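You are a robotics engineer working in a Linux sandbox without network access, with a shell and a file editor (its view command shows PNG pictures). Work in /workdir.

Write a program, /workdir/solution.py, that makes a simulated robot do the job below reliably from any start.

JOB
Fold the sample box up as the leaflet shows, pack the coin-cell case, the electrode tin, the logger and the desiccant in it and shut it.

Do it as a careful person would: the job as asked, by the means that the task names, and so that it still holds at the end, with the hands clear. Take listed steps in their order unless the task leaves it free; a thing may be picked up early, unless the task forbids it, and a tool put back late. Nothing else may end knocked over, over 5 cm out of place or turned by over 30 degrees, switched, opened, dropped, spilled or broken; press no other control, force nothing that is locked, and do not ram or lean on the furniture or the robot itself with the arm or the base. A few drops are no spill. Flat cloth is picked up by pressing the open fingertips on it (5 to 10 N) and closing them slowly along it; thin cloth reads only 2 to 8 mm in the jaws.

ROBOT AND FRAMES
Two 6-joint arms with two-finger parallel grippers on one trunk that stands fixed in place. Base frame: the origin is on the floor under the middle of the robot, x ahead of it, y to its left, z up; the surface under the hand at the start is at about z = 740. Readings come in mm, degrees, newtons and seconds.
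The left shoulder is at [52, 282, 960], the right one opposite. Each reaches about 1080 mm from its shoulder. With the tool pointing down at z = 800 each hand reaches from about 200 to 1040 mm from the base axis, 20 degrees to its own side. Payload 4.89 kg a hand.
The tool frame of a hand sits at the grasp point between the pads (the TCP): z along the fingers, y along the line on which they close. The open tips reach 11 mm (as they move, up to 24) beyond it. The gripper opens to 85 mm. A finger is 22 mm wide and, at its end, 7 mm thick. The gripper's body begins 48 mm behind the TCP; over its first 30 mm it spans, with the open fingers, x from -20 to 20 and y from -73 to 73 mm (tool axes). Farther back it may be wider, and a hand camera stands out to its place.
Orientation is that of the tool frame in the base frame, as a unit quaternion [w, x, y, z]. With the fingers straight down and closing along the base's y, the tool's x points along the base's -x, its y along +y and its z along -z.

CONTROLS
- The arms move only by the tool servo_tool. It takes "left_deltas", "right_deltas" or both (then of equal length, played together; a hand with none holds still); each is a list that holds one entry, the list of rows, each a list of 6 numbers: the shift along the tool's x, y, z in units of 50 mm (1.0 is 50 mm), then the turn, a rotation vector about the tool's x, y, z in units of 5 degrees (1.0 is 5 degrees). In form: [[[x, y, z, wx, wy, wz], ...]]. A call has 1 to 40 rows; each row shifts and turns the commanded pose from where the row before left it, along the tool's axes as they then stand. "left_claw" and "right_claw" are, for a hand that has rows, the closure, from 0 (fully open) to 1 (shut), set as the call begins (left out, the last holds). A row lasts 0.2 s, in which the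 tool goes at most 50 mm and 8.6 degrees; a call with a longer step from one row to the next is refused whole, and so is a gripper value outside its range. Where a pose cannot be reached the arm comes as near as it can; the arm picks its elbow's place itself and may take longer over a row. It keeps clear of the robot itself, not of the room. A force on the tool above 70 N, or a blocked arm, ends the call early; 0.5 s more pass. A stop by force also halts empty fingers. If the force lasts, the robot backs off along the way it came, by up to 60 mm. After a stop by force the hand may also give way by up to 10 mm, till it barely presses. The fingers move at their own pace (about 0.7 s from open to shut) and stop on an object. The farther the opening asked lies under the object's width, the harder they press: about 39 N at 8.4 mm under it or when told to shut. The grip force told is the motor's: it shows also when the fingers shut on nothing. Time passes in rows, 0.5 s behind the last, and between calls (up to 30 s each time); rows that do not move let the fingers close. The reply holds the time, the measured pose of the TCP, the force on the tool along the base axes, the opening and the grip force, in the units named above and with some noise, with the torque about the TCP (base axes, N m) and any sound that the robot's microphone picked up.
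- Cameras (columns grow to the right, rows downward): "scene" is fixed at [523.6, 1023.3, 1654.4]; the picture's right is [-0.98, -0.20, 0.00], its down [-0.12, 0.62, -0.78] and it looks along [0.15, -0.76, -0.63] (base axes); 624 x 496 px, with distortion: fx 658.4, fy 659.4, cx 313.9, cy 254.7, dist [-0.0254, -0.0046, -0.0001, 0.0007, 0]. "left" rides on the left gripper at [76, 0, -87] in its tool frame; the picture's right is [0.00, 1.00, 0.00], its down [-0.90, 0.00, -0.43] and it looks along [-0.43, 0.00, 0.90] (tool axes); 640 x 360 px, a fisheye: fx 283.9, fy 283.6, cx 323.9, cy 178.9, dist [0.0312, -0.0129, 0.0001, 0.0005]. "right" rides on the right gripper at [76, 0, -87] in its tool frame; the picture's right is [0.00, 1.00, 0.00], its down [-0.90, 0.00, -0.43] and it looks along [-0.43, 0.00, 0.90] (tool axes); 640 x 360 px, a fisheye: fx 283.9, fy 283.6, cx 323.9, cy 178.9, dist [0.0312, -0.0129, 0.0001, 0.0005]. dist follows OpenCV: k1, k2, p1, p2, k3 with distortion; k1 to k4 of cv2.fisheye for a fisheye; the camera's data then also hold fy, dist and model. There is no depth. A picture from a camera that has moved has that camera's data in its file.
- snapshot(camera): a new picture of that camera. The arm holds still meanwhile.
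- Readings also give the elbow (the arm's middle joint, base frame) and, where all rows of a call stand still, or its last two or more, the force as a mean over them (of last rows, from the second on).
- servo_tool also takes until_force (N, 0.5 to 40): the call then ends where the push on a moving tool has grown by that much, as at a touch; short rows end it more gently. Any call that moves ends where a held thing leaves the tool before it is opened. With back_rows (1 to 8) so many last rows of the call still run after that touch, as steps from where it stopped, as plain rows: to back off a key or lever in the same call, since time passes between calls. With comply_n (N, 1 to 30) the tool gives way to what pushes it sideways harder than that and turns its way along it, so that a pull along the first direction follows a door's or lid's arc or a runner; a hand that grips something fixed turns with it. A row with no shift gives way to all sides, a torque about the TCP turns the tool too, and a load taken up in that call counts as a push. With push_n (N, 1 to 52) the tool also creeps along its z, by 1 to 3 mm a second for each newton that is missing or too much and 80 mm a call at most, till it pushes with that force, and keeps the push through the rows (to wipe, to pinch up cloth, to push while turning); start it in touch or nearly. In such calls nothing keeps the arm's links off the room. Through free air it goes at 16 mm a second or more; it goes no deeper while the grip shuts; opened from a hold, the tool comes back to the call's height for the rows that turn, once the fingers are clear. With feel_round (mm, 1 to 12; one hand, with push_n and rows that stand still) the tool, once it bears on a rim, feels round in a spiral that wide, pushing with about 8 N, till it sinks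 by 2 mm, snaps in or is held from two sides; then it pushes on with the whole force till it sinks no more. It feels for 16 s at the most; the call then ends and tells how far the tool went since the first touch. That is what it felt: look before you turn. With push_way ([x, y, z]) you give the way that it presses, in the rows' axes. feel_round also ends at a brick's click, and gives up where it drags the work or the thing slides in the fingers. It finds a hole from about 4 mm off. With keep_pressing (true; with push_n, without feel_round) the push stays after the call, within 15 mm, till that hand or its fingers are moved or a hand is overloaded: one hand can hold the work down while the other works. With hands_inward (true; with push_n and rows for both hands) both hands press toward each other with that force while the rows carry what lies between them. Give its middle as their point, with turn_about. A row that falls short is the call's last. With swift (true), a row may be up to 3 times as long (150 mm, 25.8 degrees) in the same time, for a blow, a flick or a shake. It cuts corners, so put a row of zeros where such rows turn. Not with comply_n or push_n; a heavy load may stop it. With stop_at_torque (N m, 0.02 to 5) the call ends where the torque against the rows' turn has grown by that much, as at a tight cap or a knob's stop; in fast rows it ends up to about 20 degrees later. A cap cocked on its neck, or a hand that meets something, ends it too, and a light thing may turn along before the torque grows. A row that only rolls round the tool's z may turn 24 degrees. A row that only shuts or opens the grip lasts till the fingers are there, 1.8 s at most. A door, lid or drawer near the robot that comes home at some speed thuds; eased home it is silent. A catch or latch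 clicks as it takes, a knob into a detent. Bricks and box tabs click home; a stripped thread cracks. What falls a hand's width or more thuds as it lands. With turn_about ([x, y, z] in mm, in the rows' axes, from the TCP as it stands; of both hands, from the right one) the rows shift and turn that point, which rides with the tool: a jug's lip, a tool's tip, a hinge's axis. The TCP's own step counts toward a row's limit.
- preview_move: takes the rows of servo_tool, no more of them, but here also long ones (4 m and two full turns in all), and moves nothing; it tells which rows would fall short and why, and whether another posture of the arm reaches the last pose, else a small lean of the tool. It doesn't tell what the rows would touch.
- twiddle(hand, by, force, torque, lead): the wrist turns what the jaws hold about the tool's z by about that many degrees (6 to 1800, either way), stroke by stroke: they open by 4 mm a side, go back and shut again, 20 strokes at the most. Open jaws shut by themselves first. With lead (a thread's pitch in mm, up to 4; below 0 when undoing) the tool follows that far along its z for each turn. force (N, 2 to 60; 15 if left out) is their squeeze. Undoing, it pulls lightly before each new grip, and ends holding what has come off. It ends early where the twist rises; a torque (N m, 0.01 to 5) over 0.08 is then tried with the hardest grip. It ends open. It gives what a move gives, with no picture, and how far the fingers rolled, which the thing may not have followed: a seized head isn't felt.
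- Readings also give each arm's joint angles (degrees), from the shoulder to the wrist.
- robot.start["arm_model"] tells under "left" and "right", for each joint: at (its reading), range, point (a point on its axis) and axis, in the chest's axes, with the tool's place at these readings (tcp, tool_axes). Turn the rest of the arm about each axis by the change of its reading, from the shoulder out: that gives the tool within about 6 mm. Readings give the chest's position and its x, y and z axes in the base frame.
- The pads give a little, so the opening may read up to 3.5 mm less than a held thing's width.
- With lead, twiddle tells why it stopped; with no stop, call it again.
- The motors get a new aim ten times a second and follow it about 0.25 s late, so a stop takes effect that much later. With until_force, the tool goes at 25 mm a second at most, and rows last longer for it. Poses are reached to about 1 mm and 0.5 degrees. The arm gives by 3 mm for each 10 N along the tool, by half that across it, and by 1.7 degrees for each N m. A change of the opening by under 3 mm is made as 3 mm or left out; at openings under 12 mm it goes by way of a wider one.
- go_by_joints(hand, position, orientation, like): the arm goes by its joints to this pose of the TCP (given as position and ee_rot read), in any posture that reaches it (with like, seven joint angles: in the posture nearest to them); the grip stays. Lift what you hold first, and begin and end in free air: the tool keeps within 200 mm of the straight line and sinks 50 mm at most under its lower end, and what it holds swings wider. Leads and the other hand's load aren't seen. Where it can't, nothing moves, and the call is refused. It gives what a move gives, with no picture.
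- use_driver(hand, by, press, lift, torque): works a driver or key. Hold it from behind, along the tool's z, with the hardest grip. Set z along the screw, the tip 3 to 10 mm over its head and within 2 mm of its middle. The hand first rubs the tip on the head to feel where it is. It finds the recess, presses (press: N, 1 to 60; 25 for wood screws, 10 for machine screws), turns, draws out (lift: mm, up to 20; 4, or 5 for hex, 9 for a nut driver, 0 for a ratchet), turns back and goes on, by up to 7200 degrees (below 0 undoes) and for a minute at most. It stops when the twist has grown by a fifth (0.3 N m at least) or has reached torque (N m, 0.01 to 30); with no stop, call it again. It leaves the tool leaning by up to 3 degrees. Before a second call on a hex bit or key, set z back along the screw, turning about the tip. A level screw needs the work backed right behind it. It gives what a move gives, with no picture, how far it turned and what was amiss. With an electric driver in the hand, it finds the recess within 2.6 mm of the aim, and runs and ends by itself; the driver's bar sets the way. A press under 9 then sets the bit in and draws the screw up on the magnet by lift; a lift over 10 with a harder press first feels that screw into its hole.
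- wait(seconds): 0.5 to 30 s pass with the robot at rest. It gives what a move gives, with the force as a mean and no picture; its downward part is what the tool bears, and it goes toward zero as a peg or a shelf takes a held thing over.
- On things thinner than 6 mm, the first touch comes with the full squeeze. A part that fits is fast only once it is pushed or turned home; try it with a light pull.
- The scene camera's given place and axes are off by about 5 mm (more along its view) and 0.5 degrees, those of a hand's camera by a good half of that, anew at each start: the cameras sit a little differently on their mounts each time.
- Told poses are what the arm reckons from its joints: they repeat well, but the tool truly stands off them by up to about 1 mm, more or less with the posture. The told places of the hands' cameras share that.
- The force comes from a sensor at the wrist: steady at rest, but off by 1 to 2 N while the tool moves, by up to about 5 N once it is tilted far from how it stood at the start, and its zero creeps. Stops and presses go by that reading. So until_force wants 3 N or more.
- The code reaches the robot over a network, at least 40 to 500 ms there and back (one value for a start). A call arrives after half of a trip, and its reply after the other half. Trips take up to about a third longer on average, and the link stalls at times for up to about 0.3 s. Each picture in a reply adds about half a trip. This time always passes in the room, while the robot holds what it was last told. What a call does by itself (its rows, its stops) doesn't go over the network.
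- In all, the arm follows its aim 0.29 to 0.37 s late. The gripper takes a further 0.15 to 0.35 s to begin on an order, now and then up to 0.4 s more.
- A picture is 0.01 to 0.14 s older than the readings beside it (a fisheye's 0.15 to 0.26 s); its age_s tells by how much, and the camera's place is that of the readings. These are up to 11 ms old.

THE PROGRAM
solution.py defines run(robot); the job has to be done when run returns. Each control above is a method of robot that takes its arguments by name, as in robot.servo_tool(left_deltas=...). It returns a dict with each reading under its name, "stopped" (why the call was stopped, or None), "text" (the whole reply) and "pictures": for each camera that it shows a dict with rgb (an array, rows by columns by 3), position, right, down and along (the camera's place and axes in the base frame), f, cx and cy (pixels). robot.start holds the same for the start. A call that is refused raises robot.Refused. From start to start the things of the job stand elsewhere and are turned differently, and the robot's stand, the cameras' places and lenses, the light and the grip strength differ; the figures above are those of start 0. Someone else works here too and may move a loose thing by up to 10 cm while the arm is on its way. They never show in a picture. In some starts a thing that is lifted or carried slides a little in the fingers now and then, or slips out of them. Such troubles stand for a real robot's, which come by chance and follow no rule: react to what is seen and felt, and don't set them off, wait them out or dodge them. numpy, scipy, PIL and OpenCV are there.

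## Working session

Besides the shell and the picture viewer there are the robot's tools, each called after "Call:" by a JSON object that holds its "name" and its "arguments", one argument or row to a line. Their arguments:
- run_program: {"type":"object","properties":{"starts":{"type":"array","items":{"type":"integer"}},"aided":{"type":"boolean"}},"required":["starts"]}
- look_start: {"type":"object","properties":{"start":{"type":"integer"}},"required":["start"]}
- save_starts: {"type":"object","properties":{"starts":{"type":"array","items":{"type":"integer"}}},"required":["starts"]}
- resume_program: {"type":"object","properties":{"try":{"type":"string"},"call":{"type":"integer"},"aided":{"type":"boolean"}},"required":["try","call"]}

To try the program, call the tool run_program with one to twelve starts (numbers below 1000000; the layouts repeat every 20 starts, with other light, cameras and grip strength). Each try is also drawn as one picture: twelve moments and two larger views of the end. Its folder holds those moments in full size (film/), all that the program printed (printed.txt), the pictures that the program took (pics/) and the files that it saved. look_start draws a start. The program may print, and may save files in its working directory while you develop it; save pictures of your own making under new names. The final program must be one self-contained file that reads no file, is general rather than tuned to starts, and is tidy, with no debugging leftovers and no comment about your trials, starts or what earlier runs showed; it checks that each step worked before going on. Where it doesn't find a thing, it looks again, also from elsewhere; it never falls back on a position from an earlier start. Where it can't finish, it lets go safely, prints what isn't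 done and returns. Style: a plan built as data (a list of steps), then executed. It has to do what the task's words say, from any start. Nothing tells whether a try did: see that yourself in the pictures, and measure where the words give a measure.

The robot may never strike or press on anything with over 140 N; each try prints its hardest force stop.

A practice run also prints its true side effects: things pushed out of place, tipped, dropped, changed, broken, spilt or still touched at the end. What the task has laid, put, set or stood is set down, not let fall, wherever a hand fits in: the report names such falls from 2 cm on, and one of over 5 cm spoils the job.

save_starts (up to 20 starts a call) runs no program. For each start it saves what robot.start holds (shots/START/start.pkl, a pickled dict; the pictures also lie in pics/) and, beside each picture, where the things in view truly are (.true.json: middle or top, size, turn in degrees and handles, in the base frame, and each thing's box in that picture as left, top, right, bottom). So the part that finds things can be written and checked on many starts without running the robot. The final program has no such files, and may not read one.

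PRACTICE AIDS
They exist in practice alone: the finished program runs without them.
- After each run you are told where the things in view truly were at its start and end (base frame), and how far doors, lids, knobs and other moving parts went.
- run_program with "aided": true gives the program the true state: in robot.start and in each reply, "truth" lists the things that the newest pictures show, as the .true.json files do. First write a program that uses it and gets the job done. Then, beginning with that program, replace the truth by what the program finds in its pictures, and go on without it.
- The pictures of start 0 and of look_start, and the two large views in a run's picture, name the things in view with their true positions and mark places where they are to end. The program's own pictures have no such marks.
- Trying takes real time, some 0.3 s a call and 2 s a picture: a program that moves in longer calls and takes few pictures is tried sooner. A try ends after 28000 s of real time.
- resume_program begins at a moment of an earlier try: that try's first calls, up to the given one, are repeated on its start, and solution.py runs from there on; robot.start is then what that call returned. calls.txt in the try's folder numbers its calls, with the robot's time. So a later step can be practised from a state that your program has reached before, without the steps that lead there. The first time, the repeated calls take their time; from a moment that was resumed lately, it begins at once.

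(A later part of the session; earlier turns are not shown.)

```bash
cd /workdir; cat src/e_* src/f_*; cat dev/aid.py; cat dev/summ.py
```

```text
# ---------------------------------------------------------------- folding

def hold_down(job, hand, x, y, lean, gap, brace=0):
    """Presses the box on the bench with open fingertips, the wrist leaning away from the other hand."""
    arms = job.arms
    bearing, other = (-90, job.back) if hand == job.front else (90, job.front)
    axes = tool(bearing, lean, bearing)
    arms.move(hand, [at(x, y, 130, axes), at(x, y, 90)], gap)
    job.confirm(other)
    arms.settle(hand)
    arms.move(hand, [at(x, y, 10, axes, 30), at(x, y, -14, step=8)])
    force = arms.force(hand)
    if force[2] < 15 or arms.tip(hand)[2] > 9:
        raise Trouble("the holding hand doesn't bear on the card")
    arms.pin(hand, Pose(vec(x, y, -14) + vec(force[0] + brace, force[1], 0) / arms.STIFFNESS, axes))


class Fold:
    """The poses of a hand that works on a panel of this length, which points out from its crease along the bench."""

    def __init__(self, crease, middle, out, length, axes):
        self.crease, self.middle, self.out, self.length, self.axes = crease, vec(*middle, 0), vec(*out, 0), length, axes

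    def beside(self, distance, z, finger=0, yaw=0, roll=0, step=45):
        """The fingers' narrow sides face the crease, and the hand is turned about the corner of one finger."""
        corner, turned = np.cross(EZ, self.out) * 22 * finger, turn(EZ, yaw) @ turn(self.out, roll)
        tip = self.middle + self.out * distance + EZ * z + corner - turned @ (corner - 11 * self.out)
        return Pose(tip, turned @ self.axes, step)

    def pushing(self, angle, radius, along=0, step=45):
        """The fingertips' edge lies on the panel's outer face."""
        distance, z = radius * cos(angle) + CARD / 2 * sin(angle), radius * sin(angle) + CARD / 2 * (1 - cos(angle))
        return Pose(self.beside(distance, z).tip + EY * along, self.axes, step)

    def pry(self, job, hand, bite=8):
        """Presses one finger against the panel's edge, lifts the edge by friction and slips the other one under.

        Gives the way that does the lifting, up to about 50 degrees.
        """
        arms, edge = job.arms, self.length
        inner = edge - bite
        arms.move(hand, [self.beside(edge + 8, 100, 1, 5), self.beside(edge + 8, 20, 1, 5)] + [self.beside(edge + 8, 14, 1, 5)] * 2, 30)
        arms.settle(hand)
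        if job.angle(self.crease) > 12:
            return [self.beside(edge + 6, 3, step=8), self.beside(0.6 * edge, 0.35 * edge, step=12)]
        arms.move(hand, [self.beside(edge + 6, -1.5, 1, 5, step=5), self.beside(inner, -1.5, 1, 5, step=5)])
        for further in (4, 8):
            if arms.force(hand) @ self.out < 6:
                arms.move(hand, [self.beside(inner - further, -1.5, 1, 5)])
        offset = (arms.tip(hand) - self.beside(edge, 0, 1, 5).tip) @ self.out
        if arms.force(hand) @ self.out < 4 or abs(offset) > 9:
            arms.move(hand, [self.beside(edge + 10, 3, 1, 5, step=8)])
            raise Trouble(f"the finger didn't find the edge of the {self.crease}")
        job.adopt(job.box.changed((*job.box.world(offset * self.out)[:2], job.box.pose[2])))
        way = [self.beside(inner, -1.5, 1, 5), self.beside(inner, 7, 1, 5, 8), self.beside(inner, 0, -1, -3, 8)]
        for angle, ease, twist in ((16, 0, 1), (26, 1, 0.5), (36, 3, 0), (48, 5, 0)):
            way.append(self.beside((inner + ease) * cos(angle), edge * sin(angle) - 7, -1, -3 * twist, 8 * twist))
        return way


def fold_side(job):
    """Folds the handier of the sides that are still down, far enough over for it to spring back upright."""
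    arms, hand = job.arms, job.back
    spots = {side: [(s * x, y, 0) for x, y in rectangle(135, 168, -30, 40)] for side, s in SIDES.items()}
    down = [side for side in SIDES if job.angle(f"{side} side") < SIDE_UP]
    points = {side: job.box.world(spots[side]) for side in down}
    side = max(down, key=lambda side: min(job.bench.room(points[side]).min(), 8) - overstretch(hand, points[side]).max())
    if clear_away(job, [(job.box, Area(spots[side]))]):
        job.look(TRAY)
    s = SIDES[side]
    hold_down(job, job.front, -18 * s, -35, 25, 52, brace=8 * s)
    job.expected = {f"{side} side": 90, f"{side} back ear": -34, f"{side} front ear": -34}
    fold = Fold(f"{side} side", (84 * s, 5), (s, 0), 51, tool())
    way = fold.pry(job, hand)
    arms.move(hand, way + [Pose(fold.beside(12, 32).tip + 10 * EY, tool(), 12), fold.pushing(115, 38, 25, 12)])
    arms.move(hand, [fold.pushing(angle, 42, 25) for angle in (130, 140, 147, 155)], gap=0)
    x, _, z = arms.tip(hand)
    reached = np.degrees(np.arctan2(z - 1.4, x * s - 95)) + 2.3
    arms.move(hand, [fold.pushing(155 + np.clip(1.1 * (154 - reached), -4, 8), 42, 25)] * 22)
    arms.move(hand, [fold.pushing(125, 42, 25), at(115 * s, 30, 50), at(120 * s, 30, 90)], gap=12)


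def fold_ear(job, side, end):
    """Sweeps an ear in and presses it toward its side; at the front, sets that side upright again."""
    arms, s, e = job.arms, SIDES[side], ENDS[end]
    if end == "back":
        hand = job.back
        hold_down(job, job.front, 0, -35, 25, 56)
    else:
        hand = job.front
        hold_down(job, job.back, 0, 25, 20, 70)
    job.expected = {f"{side} {end} ear": 87, f"{side} side": 86}

    def spot(x, y, z=17, step=45):
        return at(x * s, y * e, z, tool(), step)

    arms.move(hand, [spot(136, 106, 100)] + [spot(136, 106, 75)] * 2, gap=0)
    arms.settle(hand)
    sweep = [spot(*xy) for xy in ((122, 124), (98, 128), (72, 124), (52, 106), (46, 80), (48, 62))]
    arms.move(hand, [spot(136, 106, step=30), *sweep] + [spot(58, 60, step=6)] * 15)
    arms.move(hand, [spot(44, 66), spot(42, 100), spot(45, 115, 45), spot(60, 115, 75)], gap=10)
    if end == "front":
        nudge = [spot(118, 55, 80), spot(118, 55, 36)] + [spot(95, 55, 36, 8)] * 3 + [spot(112, 55, 36, 8), spot(112, 55, 80)]
        arms.move(hand, nudge, gap=14)


def fold_front_wall(job):
    """Stands the front wall up against the ears and breaks the crease of the wall top over them."""
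    arms, hand = job.arms, job.front
    hold_down(job, job.back, 0, 25, 20, 70)
    job.expected = {"front wall": 49, "wall top": 34, "inner wall": 1}
    fold = Fold("front wall", (0, -89), (0, -1), 107, tool(-90))
    way = fold.pry(job, hand, bite=6)
    way += [fold.beside(50, 85, step=20), fold.beside(25, 90, step=15), fold.beside(2, 92, step=12)]
    way += [fold.beside(-43 * sin(angle), 54 + 43 * cos(angle)) for angle in (15, 30, 45, 60, 72, 80)]
    arms.move(hand, way + way[-1:] * 10)
    arms.move(hand, [fold.beside(-20, 95), fold.beside(20, 115), fold.beside(75, 100)])


def roll_front_wall(job):
    """Rolls the inner wall over between the open fingers, squeezes the two walls together and clicks the tabs home."""
    arms, hand = job.arms, job.front
    hold_down(job, job.back, 0, 25, 20, 70)
    job.expected = {"front wall": 89, "wall top": 89, "inner wall": 90}

    def outer_finger(y, z, lean, gap=44, step=5):
        axes = tool(180, lean, -90)
        return Pose(vec(0, y, z) + vec(0, cos(lean), sin(lean)) * gap / 2 + axes[:, 2] * tips_drawn_back(gap), axes, step)

    arms.move(hand, [at(0, -200, 150, tool(180, 30, -90)), outer_finger(-174, 45, 50, step=45)], gap=44)
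    arms.settle(hand)
    arms.move(hand, [outer_finger(-154, 32, 50, step=45), outer_finger(-99, 42, 50, step=15)])
    for way in (((-99, 35, 42),), ((-97, 29, 34),), ((-94, 24, 26), (-91, 16, 15))):
        arms.move(hand, [outer_finger(*spot) for spot in way])
    arms.move(hand, [outer_finger(-91, 14, 8, 22, 45)] * 2, gap=22)
    arms.move(hand, [at(0, -82, 15, tool())] * 3 + [at(0, -83, 18), at(0, -85, 22)] + [at(0, -86, 23)] * 2, gap=0)
    y, flat = arms.tip(hand)[1], arms.gap(hand) < 13
    if flat:
        arms.move(hand, [at(0, y, 3, step=5)])
    arms.move(hand, [at(0, y, 17)] * 3 + [at(0, y, 70)], gap=30)
    if not flat:
        raise Trouble("the inner wall didn't come flat against the front wall")
    for x in (0, -46, 46):
        if x == 0 or arms.clicks < 2:
            arms.move(hand, [at(x, y, 70)] * 2 + [at(x, y, 56), at(x, y, 43, step=5)], gap=0)
            arms.move(hand, [at(x, y, 70)])
    arms.move(hand, [arms.above(hand, 100)], gap=20)


def fold_wing(job, side):
    """Folds a wing nearly flat on the lid, so that it springs back to just past upright."""
    arms, hand, s = job.arms, job.back, SIDES[side]
    hold_down(job, job.front, -12 * s, 212, 21, 46, brace=8 * s)
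    job.expected = {f"{side} wing": 95}
    fold = Fold(f"{side} wing", (79.6 * s, 255), (s, 0), 42, tool())
    way = fold.pry(job, hand)
    arms.move(hand, way + [Pose(fold.beside(10, 26).tip + 8 * EY, tool(), 12), fold.pushing(115, 29, 13, 12)])
    arms.move(hand, [fold.pushing(angle, 33, 13) for angle in (130, 142, 153, 163) + (168,) * 24], gap=0)
    arms.move(hand, [fold.pushing(150, 33, 13), fold.pushing(125, 33, 13), at(111 * s, 268, 41), at(116 * s, 268, 90)], 12)


def fold_flap(job):
    """Folds the flap only a little past upright: it is to spring out against the front wall and keep the lid shut."""
    arms, hand = job.arms, job.back
    hold_down(job, job.front, 0, 205, 21, 50)
    job.expected = {"flap": 52}
    fold = Fold("flap", (0, 308.2), (0, 1), 43, tool(90))
    arms.move(hand, fold.pry(job, hand) + [fold.beside(10, 26, step=12), fold.pushing(110, 30, step=12)])
    arms.move(hand, [at(0, 335, 30, step=15), at(0, 365, 42, step=15), at(0, 375, 70)], gap=40)


def fold_back_wall(job):
    """Takes the lid by its flap, stands the back wall up and lets it down again as far as it springs back."""
    arms, hand, flap = job.arms, job.back, job.angle("flap")
    hold_down(job, job.front, 0, -15, 27, 60)
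    job.expected = {"back wall": 31, "lid": 0, "flap": flap}

    def pinch(angle, depth=21, step=45):
        slope, radius = angle + np.interp(angle, (38, 90), (flap, 38)), 219.2 + min(angle / 8, 2.5)
        tip = vec(0, 89 + radius * cos(angle) + depth * cos(slope), 1.4 + radius * sin(angle) + depth * sin(slope))
        return Pose(tip, tool(180, 90 - slope, 90), step)

    start = max(job.angle("back wall"), 0)
    arms.move(hand, [pinch(start, 120), pinch(start, 60)], gap=34)
    arms.settle(hand)
    arms.move(hand, [pinch(start, step=15)])
    arms.move(hand, [pinch(start)] * 3, gap=0)
    arms.move(hand, [pinch(angle) for angle in [*np.arange(start + 5, 88, 5), *[88] * 9]], carrying=True)
    arms.move(hand, [pinch(angle) for angle in (*range(82, 39, -6), 38)], carrying=True)
    arms.move(hand, [pinch(38)] * 3 + [pinch(38, 70)], gap=40)


# ---------------------------------------------------------------- shutting

LID_LENGTH, HINGE_HEIGHT = 168, 52.7


def against_front_wall(y, z, step=45):
    """The front hand, leaning, with the edge of its fingertips at this point."""
    axes = tool(-90, 45, -90)
    return Pose(vec(0, y, z) + axes[:, 0] * 11 + axes[:, 2] * tips_drawn_back(50), axes, step)


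def behind_lid(y, z, lean=40, offset=7, step=45):
    """The back hand, open by 70 mm, with the inner face of its front finger this far behind a point."""
    axes = tool(180, lean, 90)
    return Pose(vec(0, y, z) + (35 + offset) * vec(0, cos(lean), -sin(lean)) + axes[:, 2] * tips_drawn_back(70), axes, step)


def on_lid(opening, radius, step=45):
    y, z = 89 - radius * cos(opening), HINGE_HEIGHT + radius * sin(opening)
    return behind_lid(y + CARD / 2 * sin(opening), z + CARD / 2 * cos(opening), step=step)


def astride_hinge(opening, y, step):
    """One finger of the back hand on the back wall, the other one on the lid."""
    lean = opening + np.degrees(np.arcsin((1.4 - 2 * sin(opening) + 11 * cos(opening)) / 70))
    return behind_lid(y, 41.7, lean, -70, step)


def astride_flap(opening, beyond, hinge, lift=0, tilt=23, step=45):
    """One finger of the front hand, open by 60 mm, on the lid; the other one lower and this far beyond its edge."""
    forward, up = vec(0, -cos(opening), sin(opening)), vec(0, sin(opening), cos(opening))
    axes = tool(180, tilt - opening, -90)
    middle = forward * (LID_LENGTH + beyond - 30 * cos(tilt)) + up * (CARD / 2 + lift - 30 * sin(tilt))
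    return Pose(vec(0, hinge, HINGE_HEIGHT) + middle + axes[:, 2] * tips_drawn_back(60), axes, step)


def shut_lid(job):
    """The back hand brings the lid down; the front hand takes it over, tucks the flap in and presses it home."""
    arms, back, front = job.arms, job.back, job.front
    arms.move(front, [against_front_wall(-130, 150), against_front_wall(-115, 70)], gap=50)
    job.confirm(back)
    job.expected = {"back wall": 88, "lid": 92, "flap": 86}
    arms.settle(front)
    arms.move(front, [against_front_wall(-110, 46), against_front_wall(-91.5, 46, 10)])
    arms.move(back, [behind_lid(340, 260), behind_lid(340, 95)], gap=70)
    arms.settle(back)
    arc = [behind_lid(89 + 205 * cos(a) + 1.4 * sin(a), 1.4 + 205 * sin(a) - 1.4 * cos(a)) for a in range(26, 91, 8)]
    arms.move(back, [behind_lid(290, 85), *arc])
    arms.move(back, [on_lid(80, 140), on_lid(70, 125), on_lid(60, 110), on_lid(50, 96)])
    arms.move(back, [on_lid(44, 88), on_lid(38, 80, 10), astride_hinge(30, 93, 8), astride_hinge(24, 91.5, 6)], swing=3)

    arms.move(front, [against_front_wall(-125, 46, 15), at(0, -170, 130, tool(-135, 30, -90)),
                      astride_flap(24, 50, 89, 50), astride_flap(24, 32, 89, 22)], gap=60)
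    arms.settle(front)
    arms.move_both({front: [astride_flap(24, 32, 89, 8, step=8), astride_flap(22, 30, 88, step=5)],
                    back: [astride_hinge(24, 88, 1)]})
    arms.move(back, [behind_lid(87.5, 47, 46, -70)], swing=4)
    for opening, beyond, hinge, step in ((21, 10, 86, 7), (20, 0, 85, 5), (19, -7, 84, 5)):
        arms.move_both({front: [astride_flap(opening, beyond, hinge, step=step)],
                        back: [behind_lid(hinge - 0.5, 47, 46, -70, 0.5)]}, swing=4)
    arms.move(front, [astride_flap(14, -7, 84, step=5), astride_flap(9.5, -7, 84, step=5)])
    arms.move(front, [astride_flap(9.5, 4, 84, step=5), astride_flap(9, 9, 84, tilt=14, step=5)], swing=3)
    arms.move(front, [astride_flap(a, 10, 84, tilt=a + 3) for a in (7, 5, 3, 1) + (-1.5,) * 8])

    tip = arms.aim(back).tip
    arms.move(back, [Pose(tip + (0, 6, 2), step=3), Pose(tip + (0, 40, 30), step=15), Pose(tip + (0, 100, 130))])
    arms.move(front, [arms.above(front, 64, step=3), arms.above(front, 120)])


# ---------------------------------------------------------------- the plan

# The focus is the Y on which the looks are centred; with room, the box is first put where the fingers can get at it.
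Step = namedtuple("Step", "name action arguments done focus room", defaults=(False,))

TRAY, LID, WHOLE = 15, 170, 60
DOUBLE_WALL = ("front wall", "wall top", "inner wall")
SIDE_UP = 75
TRIES = 4


def folded(least, *creases):
    return lambda job: sum(map(job.angle, creases)) >= least


def sides_up(count):
    return lambda job: sum(job.angle(f"{side} side") >= SIDE_UP for side in SIDES) >= count


def packed(things):
    return lambda job: all(map(job.packed, things))


PLAN = [
    Step("fold up one side", fold_side, (), sides_up(1), TRAY),
    Step("fold up the other side", fold_side, (), sides_up(2), TRAY, room=True),
    *[Step(f"fold in the {side} {end} ear", fold_ear, (side, end), folded(72, f"{side} {end} ear"), TRAY, room=True)
      for end in ("back", "front") for side in ("near", "far")],
    Step("fold up the front wall", fold_front_wall, (), folded(65, *DOUBLE_WALL), TRAY, room=True),
    Step("roll the inner wall over", roll_front_wall, (), folded(255, *DOUBLE_WALL), TRAY),
    *[Step(f"fold up the {side} wing", fold_wing, (side,), folded(90, f"{side} wing"), LID, room=True) for side in SIDES],
    Step("fold up the flap", fold_flap, (), folded(38, "flap"), LID, room=True),
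    Step("fold up the back wall", fold_back_wall, (), folded(20, "back wall"), LID),
    *[Step(f"pack the {thing.name}", pack, (THINGS[:i + 1],), packed(THINGS[:i + 1]), WHOLE)
      for i, thing in enumerate(THINGS)],
    Step("shut the lid", shut_lid, (), folded(177, "back wall", "lid"), WHOLE),
]


def attempt(job, name, action, *arguments):
    try:
        action(*arguments)
    except (Trouble, job.robot.Refused) as trouble:
        print(f"{name}: {trouble}")
        return False
    return True


def work(job, step):
    if step.room:
        make_room(job, step.focus)
    step.action(job, *step.arguments)


def look_twice(job, step):
    return any(attempt(job, step.name, job.look, step.focus) for _ in range(2))


def carry_out(job, plan):
    """Works on each step till a look shows it done. Gives the steps that are left."""
    focus = None
    for i, step in enumerate(plan):
        in_sight = step.focus == focus or look_twice(job, step)
        focus = step.focus
        for _ in range(TRIES):
            if in_sight and not step.done(job):
                attempt(job, step.name, work, job, step)
                in_sight = look_twice(job, step)
        if not (in_sight and step.done(job)):
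            return plan[i:]
    return []


def run(robot):
    job = Job(robot)
    surveyed = any(attempt(job, "survey", job.survey) for _ in range(2))
    left = carry_out(job, PLAN) if surveyed else PLAN
    attempt(job, "clear the hands", job.lift_hands, 220)
    print("Not done: " + "; ".join(step.name for step in left) if left else "The box is packed and shut.")


# ---- development logging
np.set_printoptions(suppress=True,precision=1,linewidth=250)
_log=open('log.txt','w',buffering=1)
def L(*a): print(*a,file=_log)
SH={'right side':'RS','left side':'LS','right front ear':'RFE','left front ear':'LFE','right back ear':'RBE','left back ear':'LBE','front wall':'FW','wall top':'WT','inner wall':'IW','back wall':'BW','lid':'LID','lid flap':'FL','right lid wing':'RW','left lid wing':'LW'}
_T={}; _J=[None]; _N=[0]
def _mine(n,m):
    n=n.replace('lid wing','wing').replace('lid flap','flap')
    return n.replace('right','far' if m>0 else 'near').replace('left','near' if m>0 else 'far')
def _sh(n): return {'far wing':'FWG','near wing':'NWG'}.get(n) or (''.join(w[0] for w in n.split()).upper() if ' ' in n else n)
class _R:
    def __init__(s,r): s.r=r; s.start=r.start; s.Refused=r.Refused; s.note(r.start)
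    def note(s,o):
        s.fresh={}
        for t in o.get('truth',[]): _T[t['name']]=t; s.fresh[t['name']]=t
        return o
    def snapshot(s,**k):
        _N[0]+=1; o=s.note(s.r.snapshot(**k))
        import json
        try: print(json.dumps([_N[0],_J[0].arms.gap(k['camera']),{t['name']:[*t['centre'],t['yaw']] for t in o.get('truth',[]) if t['name'] in [x.name for x in THINGS]+['sample box']}]),file=open('truth.jsonl','a'))
        except Exception as e: L('LOGERR',repr(e))
        return o
    def wait(s,**k): _N[0]+=1; return s.note(s.r.wait(**k))
    def servo_tool(s,**k):
        _N[0]+=1; o=s.note(s.r.servo_tool(**k))
        ex=[l for l in o['text'].split('\n') if not l.startswith(('time','left_','right_','chest','left joints','right joints','stopped','stops so'))]
        if o['stopped'] or ex: L('   !',_N[0],(o['stopped'] or '')[:110],*ex)
        return o
def _truth(job,T=None):
    o=''
    for n,t in (T or _T).items():
        if 'now' in t and abs(t['now'])>0.6: o+='%s=%.0f '%(_sh(_mine(n[11:],job.box.mirror)),t['now'])
    t=_T.get('sample box')
    if t: o='box%s y%.0f '%(job.box.local(t['centre'])[:2],wrap(t['yaw']-job.box.pose[2]))+o
    return o
_mb=Arms.move_both
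def _move_both(s,ways,gaps=(),**k):
    import sys
    f=sys._getframe(1)
    if f.f_code.co_name=='move': f=f.f_back
    try: return _mb(s,ways,gaps,**k)
    finally:
        if f.f_code.co_name not in ('see_from','lift_hands'):
            o='   m%d %s:%d'%(_N[0],f.f_code.co_name,f.f_lineno)
            for h in ways: o+=' |%s %s e%s F%s g%.0f'%(h[0],s.tip(h),s.tip(h)-s.aim(h).tip,s.force(h),s.gap(h))
            L(o,_truth(_J[0],s.robot.fresh) if _J[0].box and _T else '')
Arms.move_both=_move_both
_fb=follow_box; _S=[0]
def follow_box(v,b,c=()):
    r=_fb(v,b,c); _S[0]=r[1]; return r
_look=Job.look
def look(job,focus):
    ex=list(job.expected)
    try: _look(job,focus)
    finally:
        tr={_mine(n[11:],job.box.mirror):t['now'] for n,t in _T.items() if 'now' in t}
        L('  look %d t%.0f %s q%.2f'%(_N[0],job.arms.state['time'],job.box.pose,_S[0]),' '.join('%s=%.0f/%.0f'%(_sh(c),job.angle(c),tr.get(c,-99)) for c in ex),'| true',_truth(job))
        o=' '.join('%s%s'%(t.name[:3],p[:2]-_T[t.name]['centre'][:2]) for t,p in job.places.items() if t.name in _T and np.abs(p[:2]-_T[t.name]['centre'][:2]).max()>4)
        o+=' '.join(' no-'+t.name[:3] for t in THINGS if t not in job.places)
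        if o: L('     things off',o)
        import pickle; pickle.dump((job.box,job.mounts,job.references,{t.name:p for t,p in job.places.items()}).__getitem__(slice(1,4))+(job.box.pose,job.box.angles,ex),open('state%03d.pkl'%_N[0],'wb'))
Job.look=look
_conf=Job.confirm
def confirm(job,h):
    try: _conf(job,h)
    finally: L('   confirm %d q%.2f'%(_N[0],_S[0]))
Job.confirm=confirm
_att=attempt
def attempt(job,name,action,*a):
    _J[0]=job
    if action is work: L('STEP',name,_N[0])
    def act(*a):
        try: action(*a)
        except Exception as e: L('  TROUBLE',_N[0],repr(e)[:160]); raise
    return _att(job,name,act,*a)
_run=run
def run(robot):
    try: _run(_R(robot))
    except Exception:
        import traceback; L('TROUBLE CRASH',traceback.format_exc()); print('crash')
    L('END',_J[0].arms.state['time'])
import sys,re,glob,numpy as np
for f in sorted(glob.glob('/workdir/runs/%s*'%sys.argv[1])):
    print('==',f.split('/')[-1]); last=None; step='';pose=None; out=[]; mins={}
    for l in open(f+'/log.txt'):
        l=l.rstrip()
        if l.startswith('STEP'):
            n=' '.join(l.split()[1:-1])
            if n==step: out.append('AGAIN '+l[5:])
            step=n
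        elif 'TROUBLE' in l: out.append(l.strip()[:130]+' @'+step)
        elif l.startswith('  look'):
            m=re.match(r'  look (\d+) t(\d+) \[(.*?)\] q([\d.]+)(.*?)\| true( box\[(.*?)\] y(\S+))?(.*)',l)
            p=np.array(m[3].split(),float); o=''
            if pose is not None and (np.abs(p-pose)>(12,12,4)).any(): o+=' moved%s'%np.round(p-pose)
            pose=p
            if float(m[4])<0.8: o+=' q'+m[4]
            if m[7] and np.abs(np.array(m[7].split(),float)).max()>3: o+=' boxerr[%s]'%m[7]
            for k,a,b in re.findall(r'(\w+)=(-?\d+)/(-?\d+)',m[5]):
                if abs(int(a)-int(b))>4 and not(k=='BW' and int(b)>75 and int(a)<40) and k not in('WT','IW','flap'): o+=' %s=%s/%s'%(k,a,b)
            if o: out.append('look %s%s @%s'%(m[1],o,step))
        elif 'confirm' in l and l.startswith('   confirm') and float(l.split('q')[-1])<0.6: out.append(l.strip()+' @'+step)
        elif l.startswith('   !') and not re.search('held thing left|as much as was asked|heard: click, click$',l): out.append(l.strip()[:170]+' @'+step)
        elif l.startswith('END'): out.append(l)
    for o in out: print('  ',o)
```

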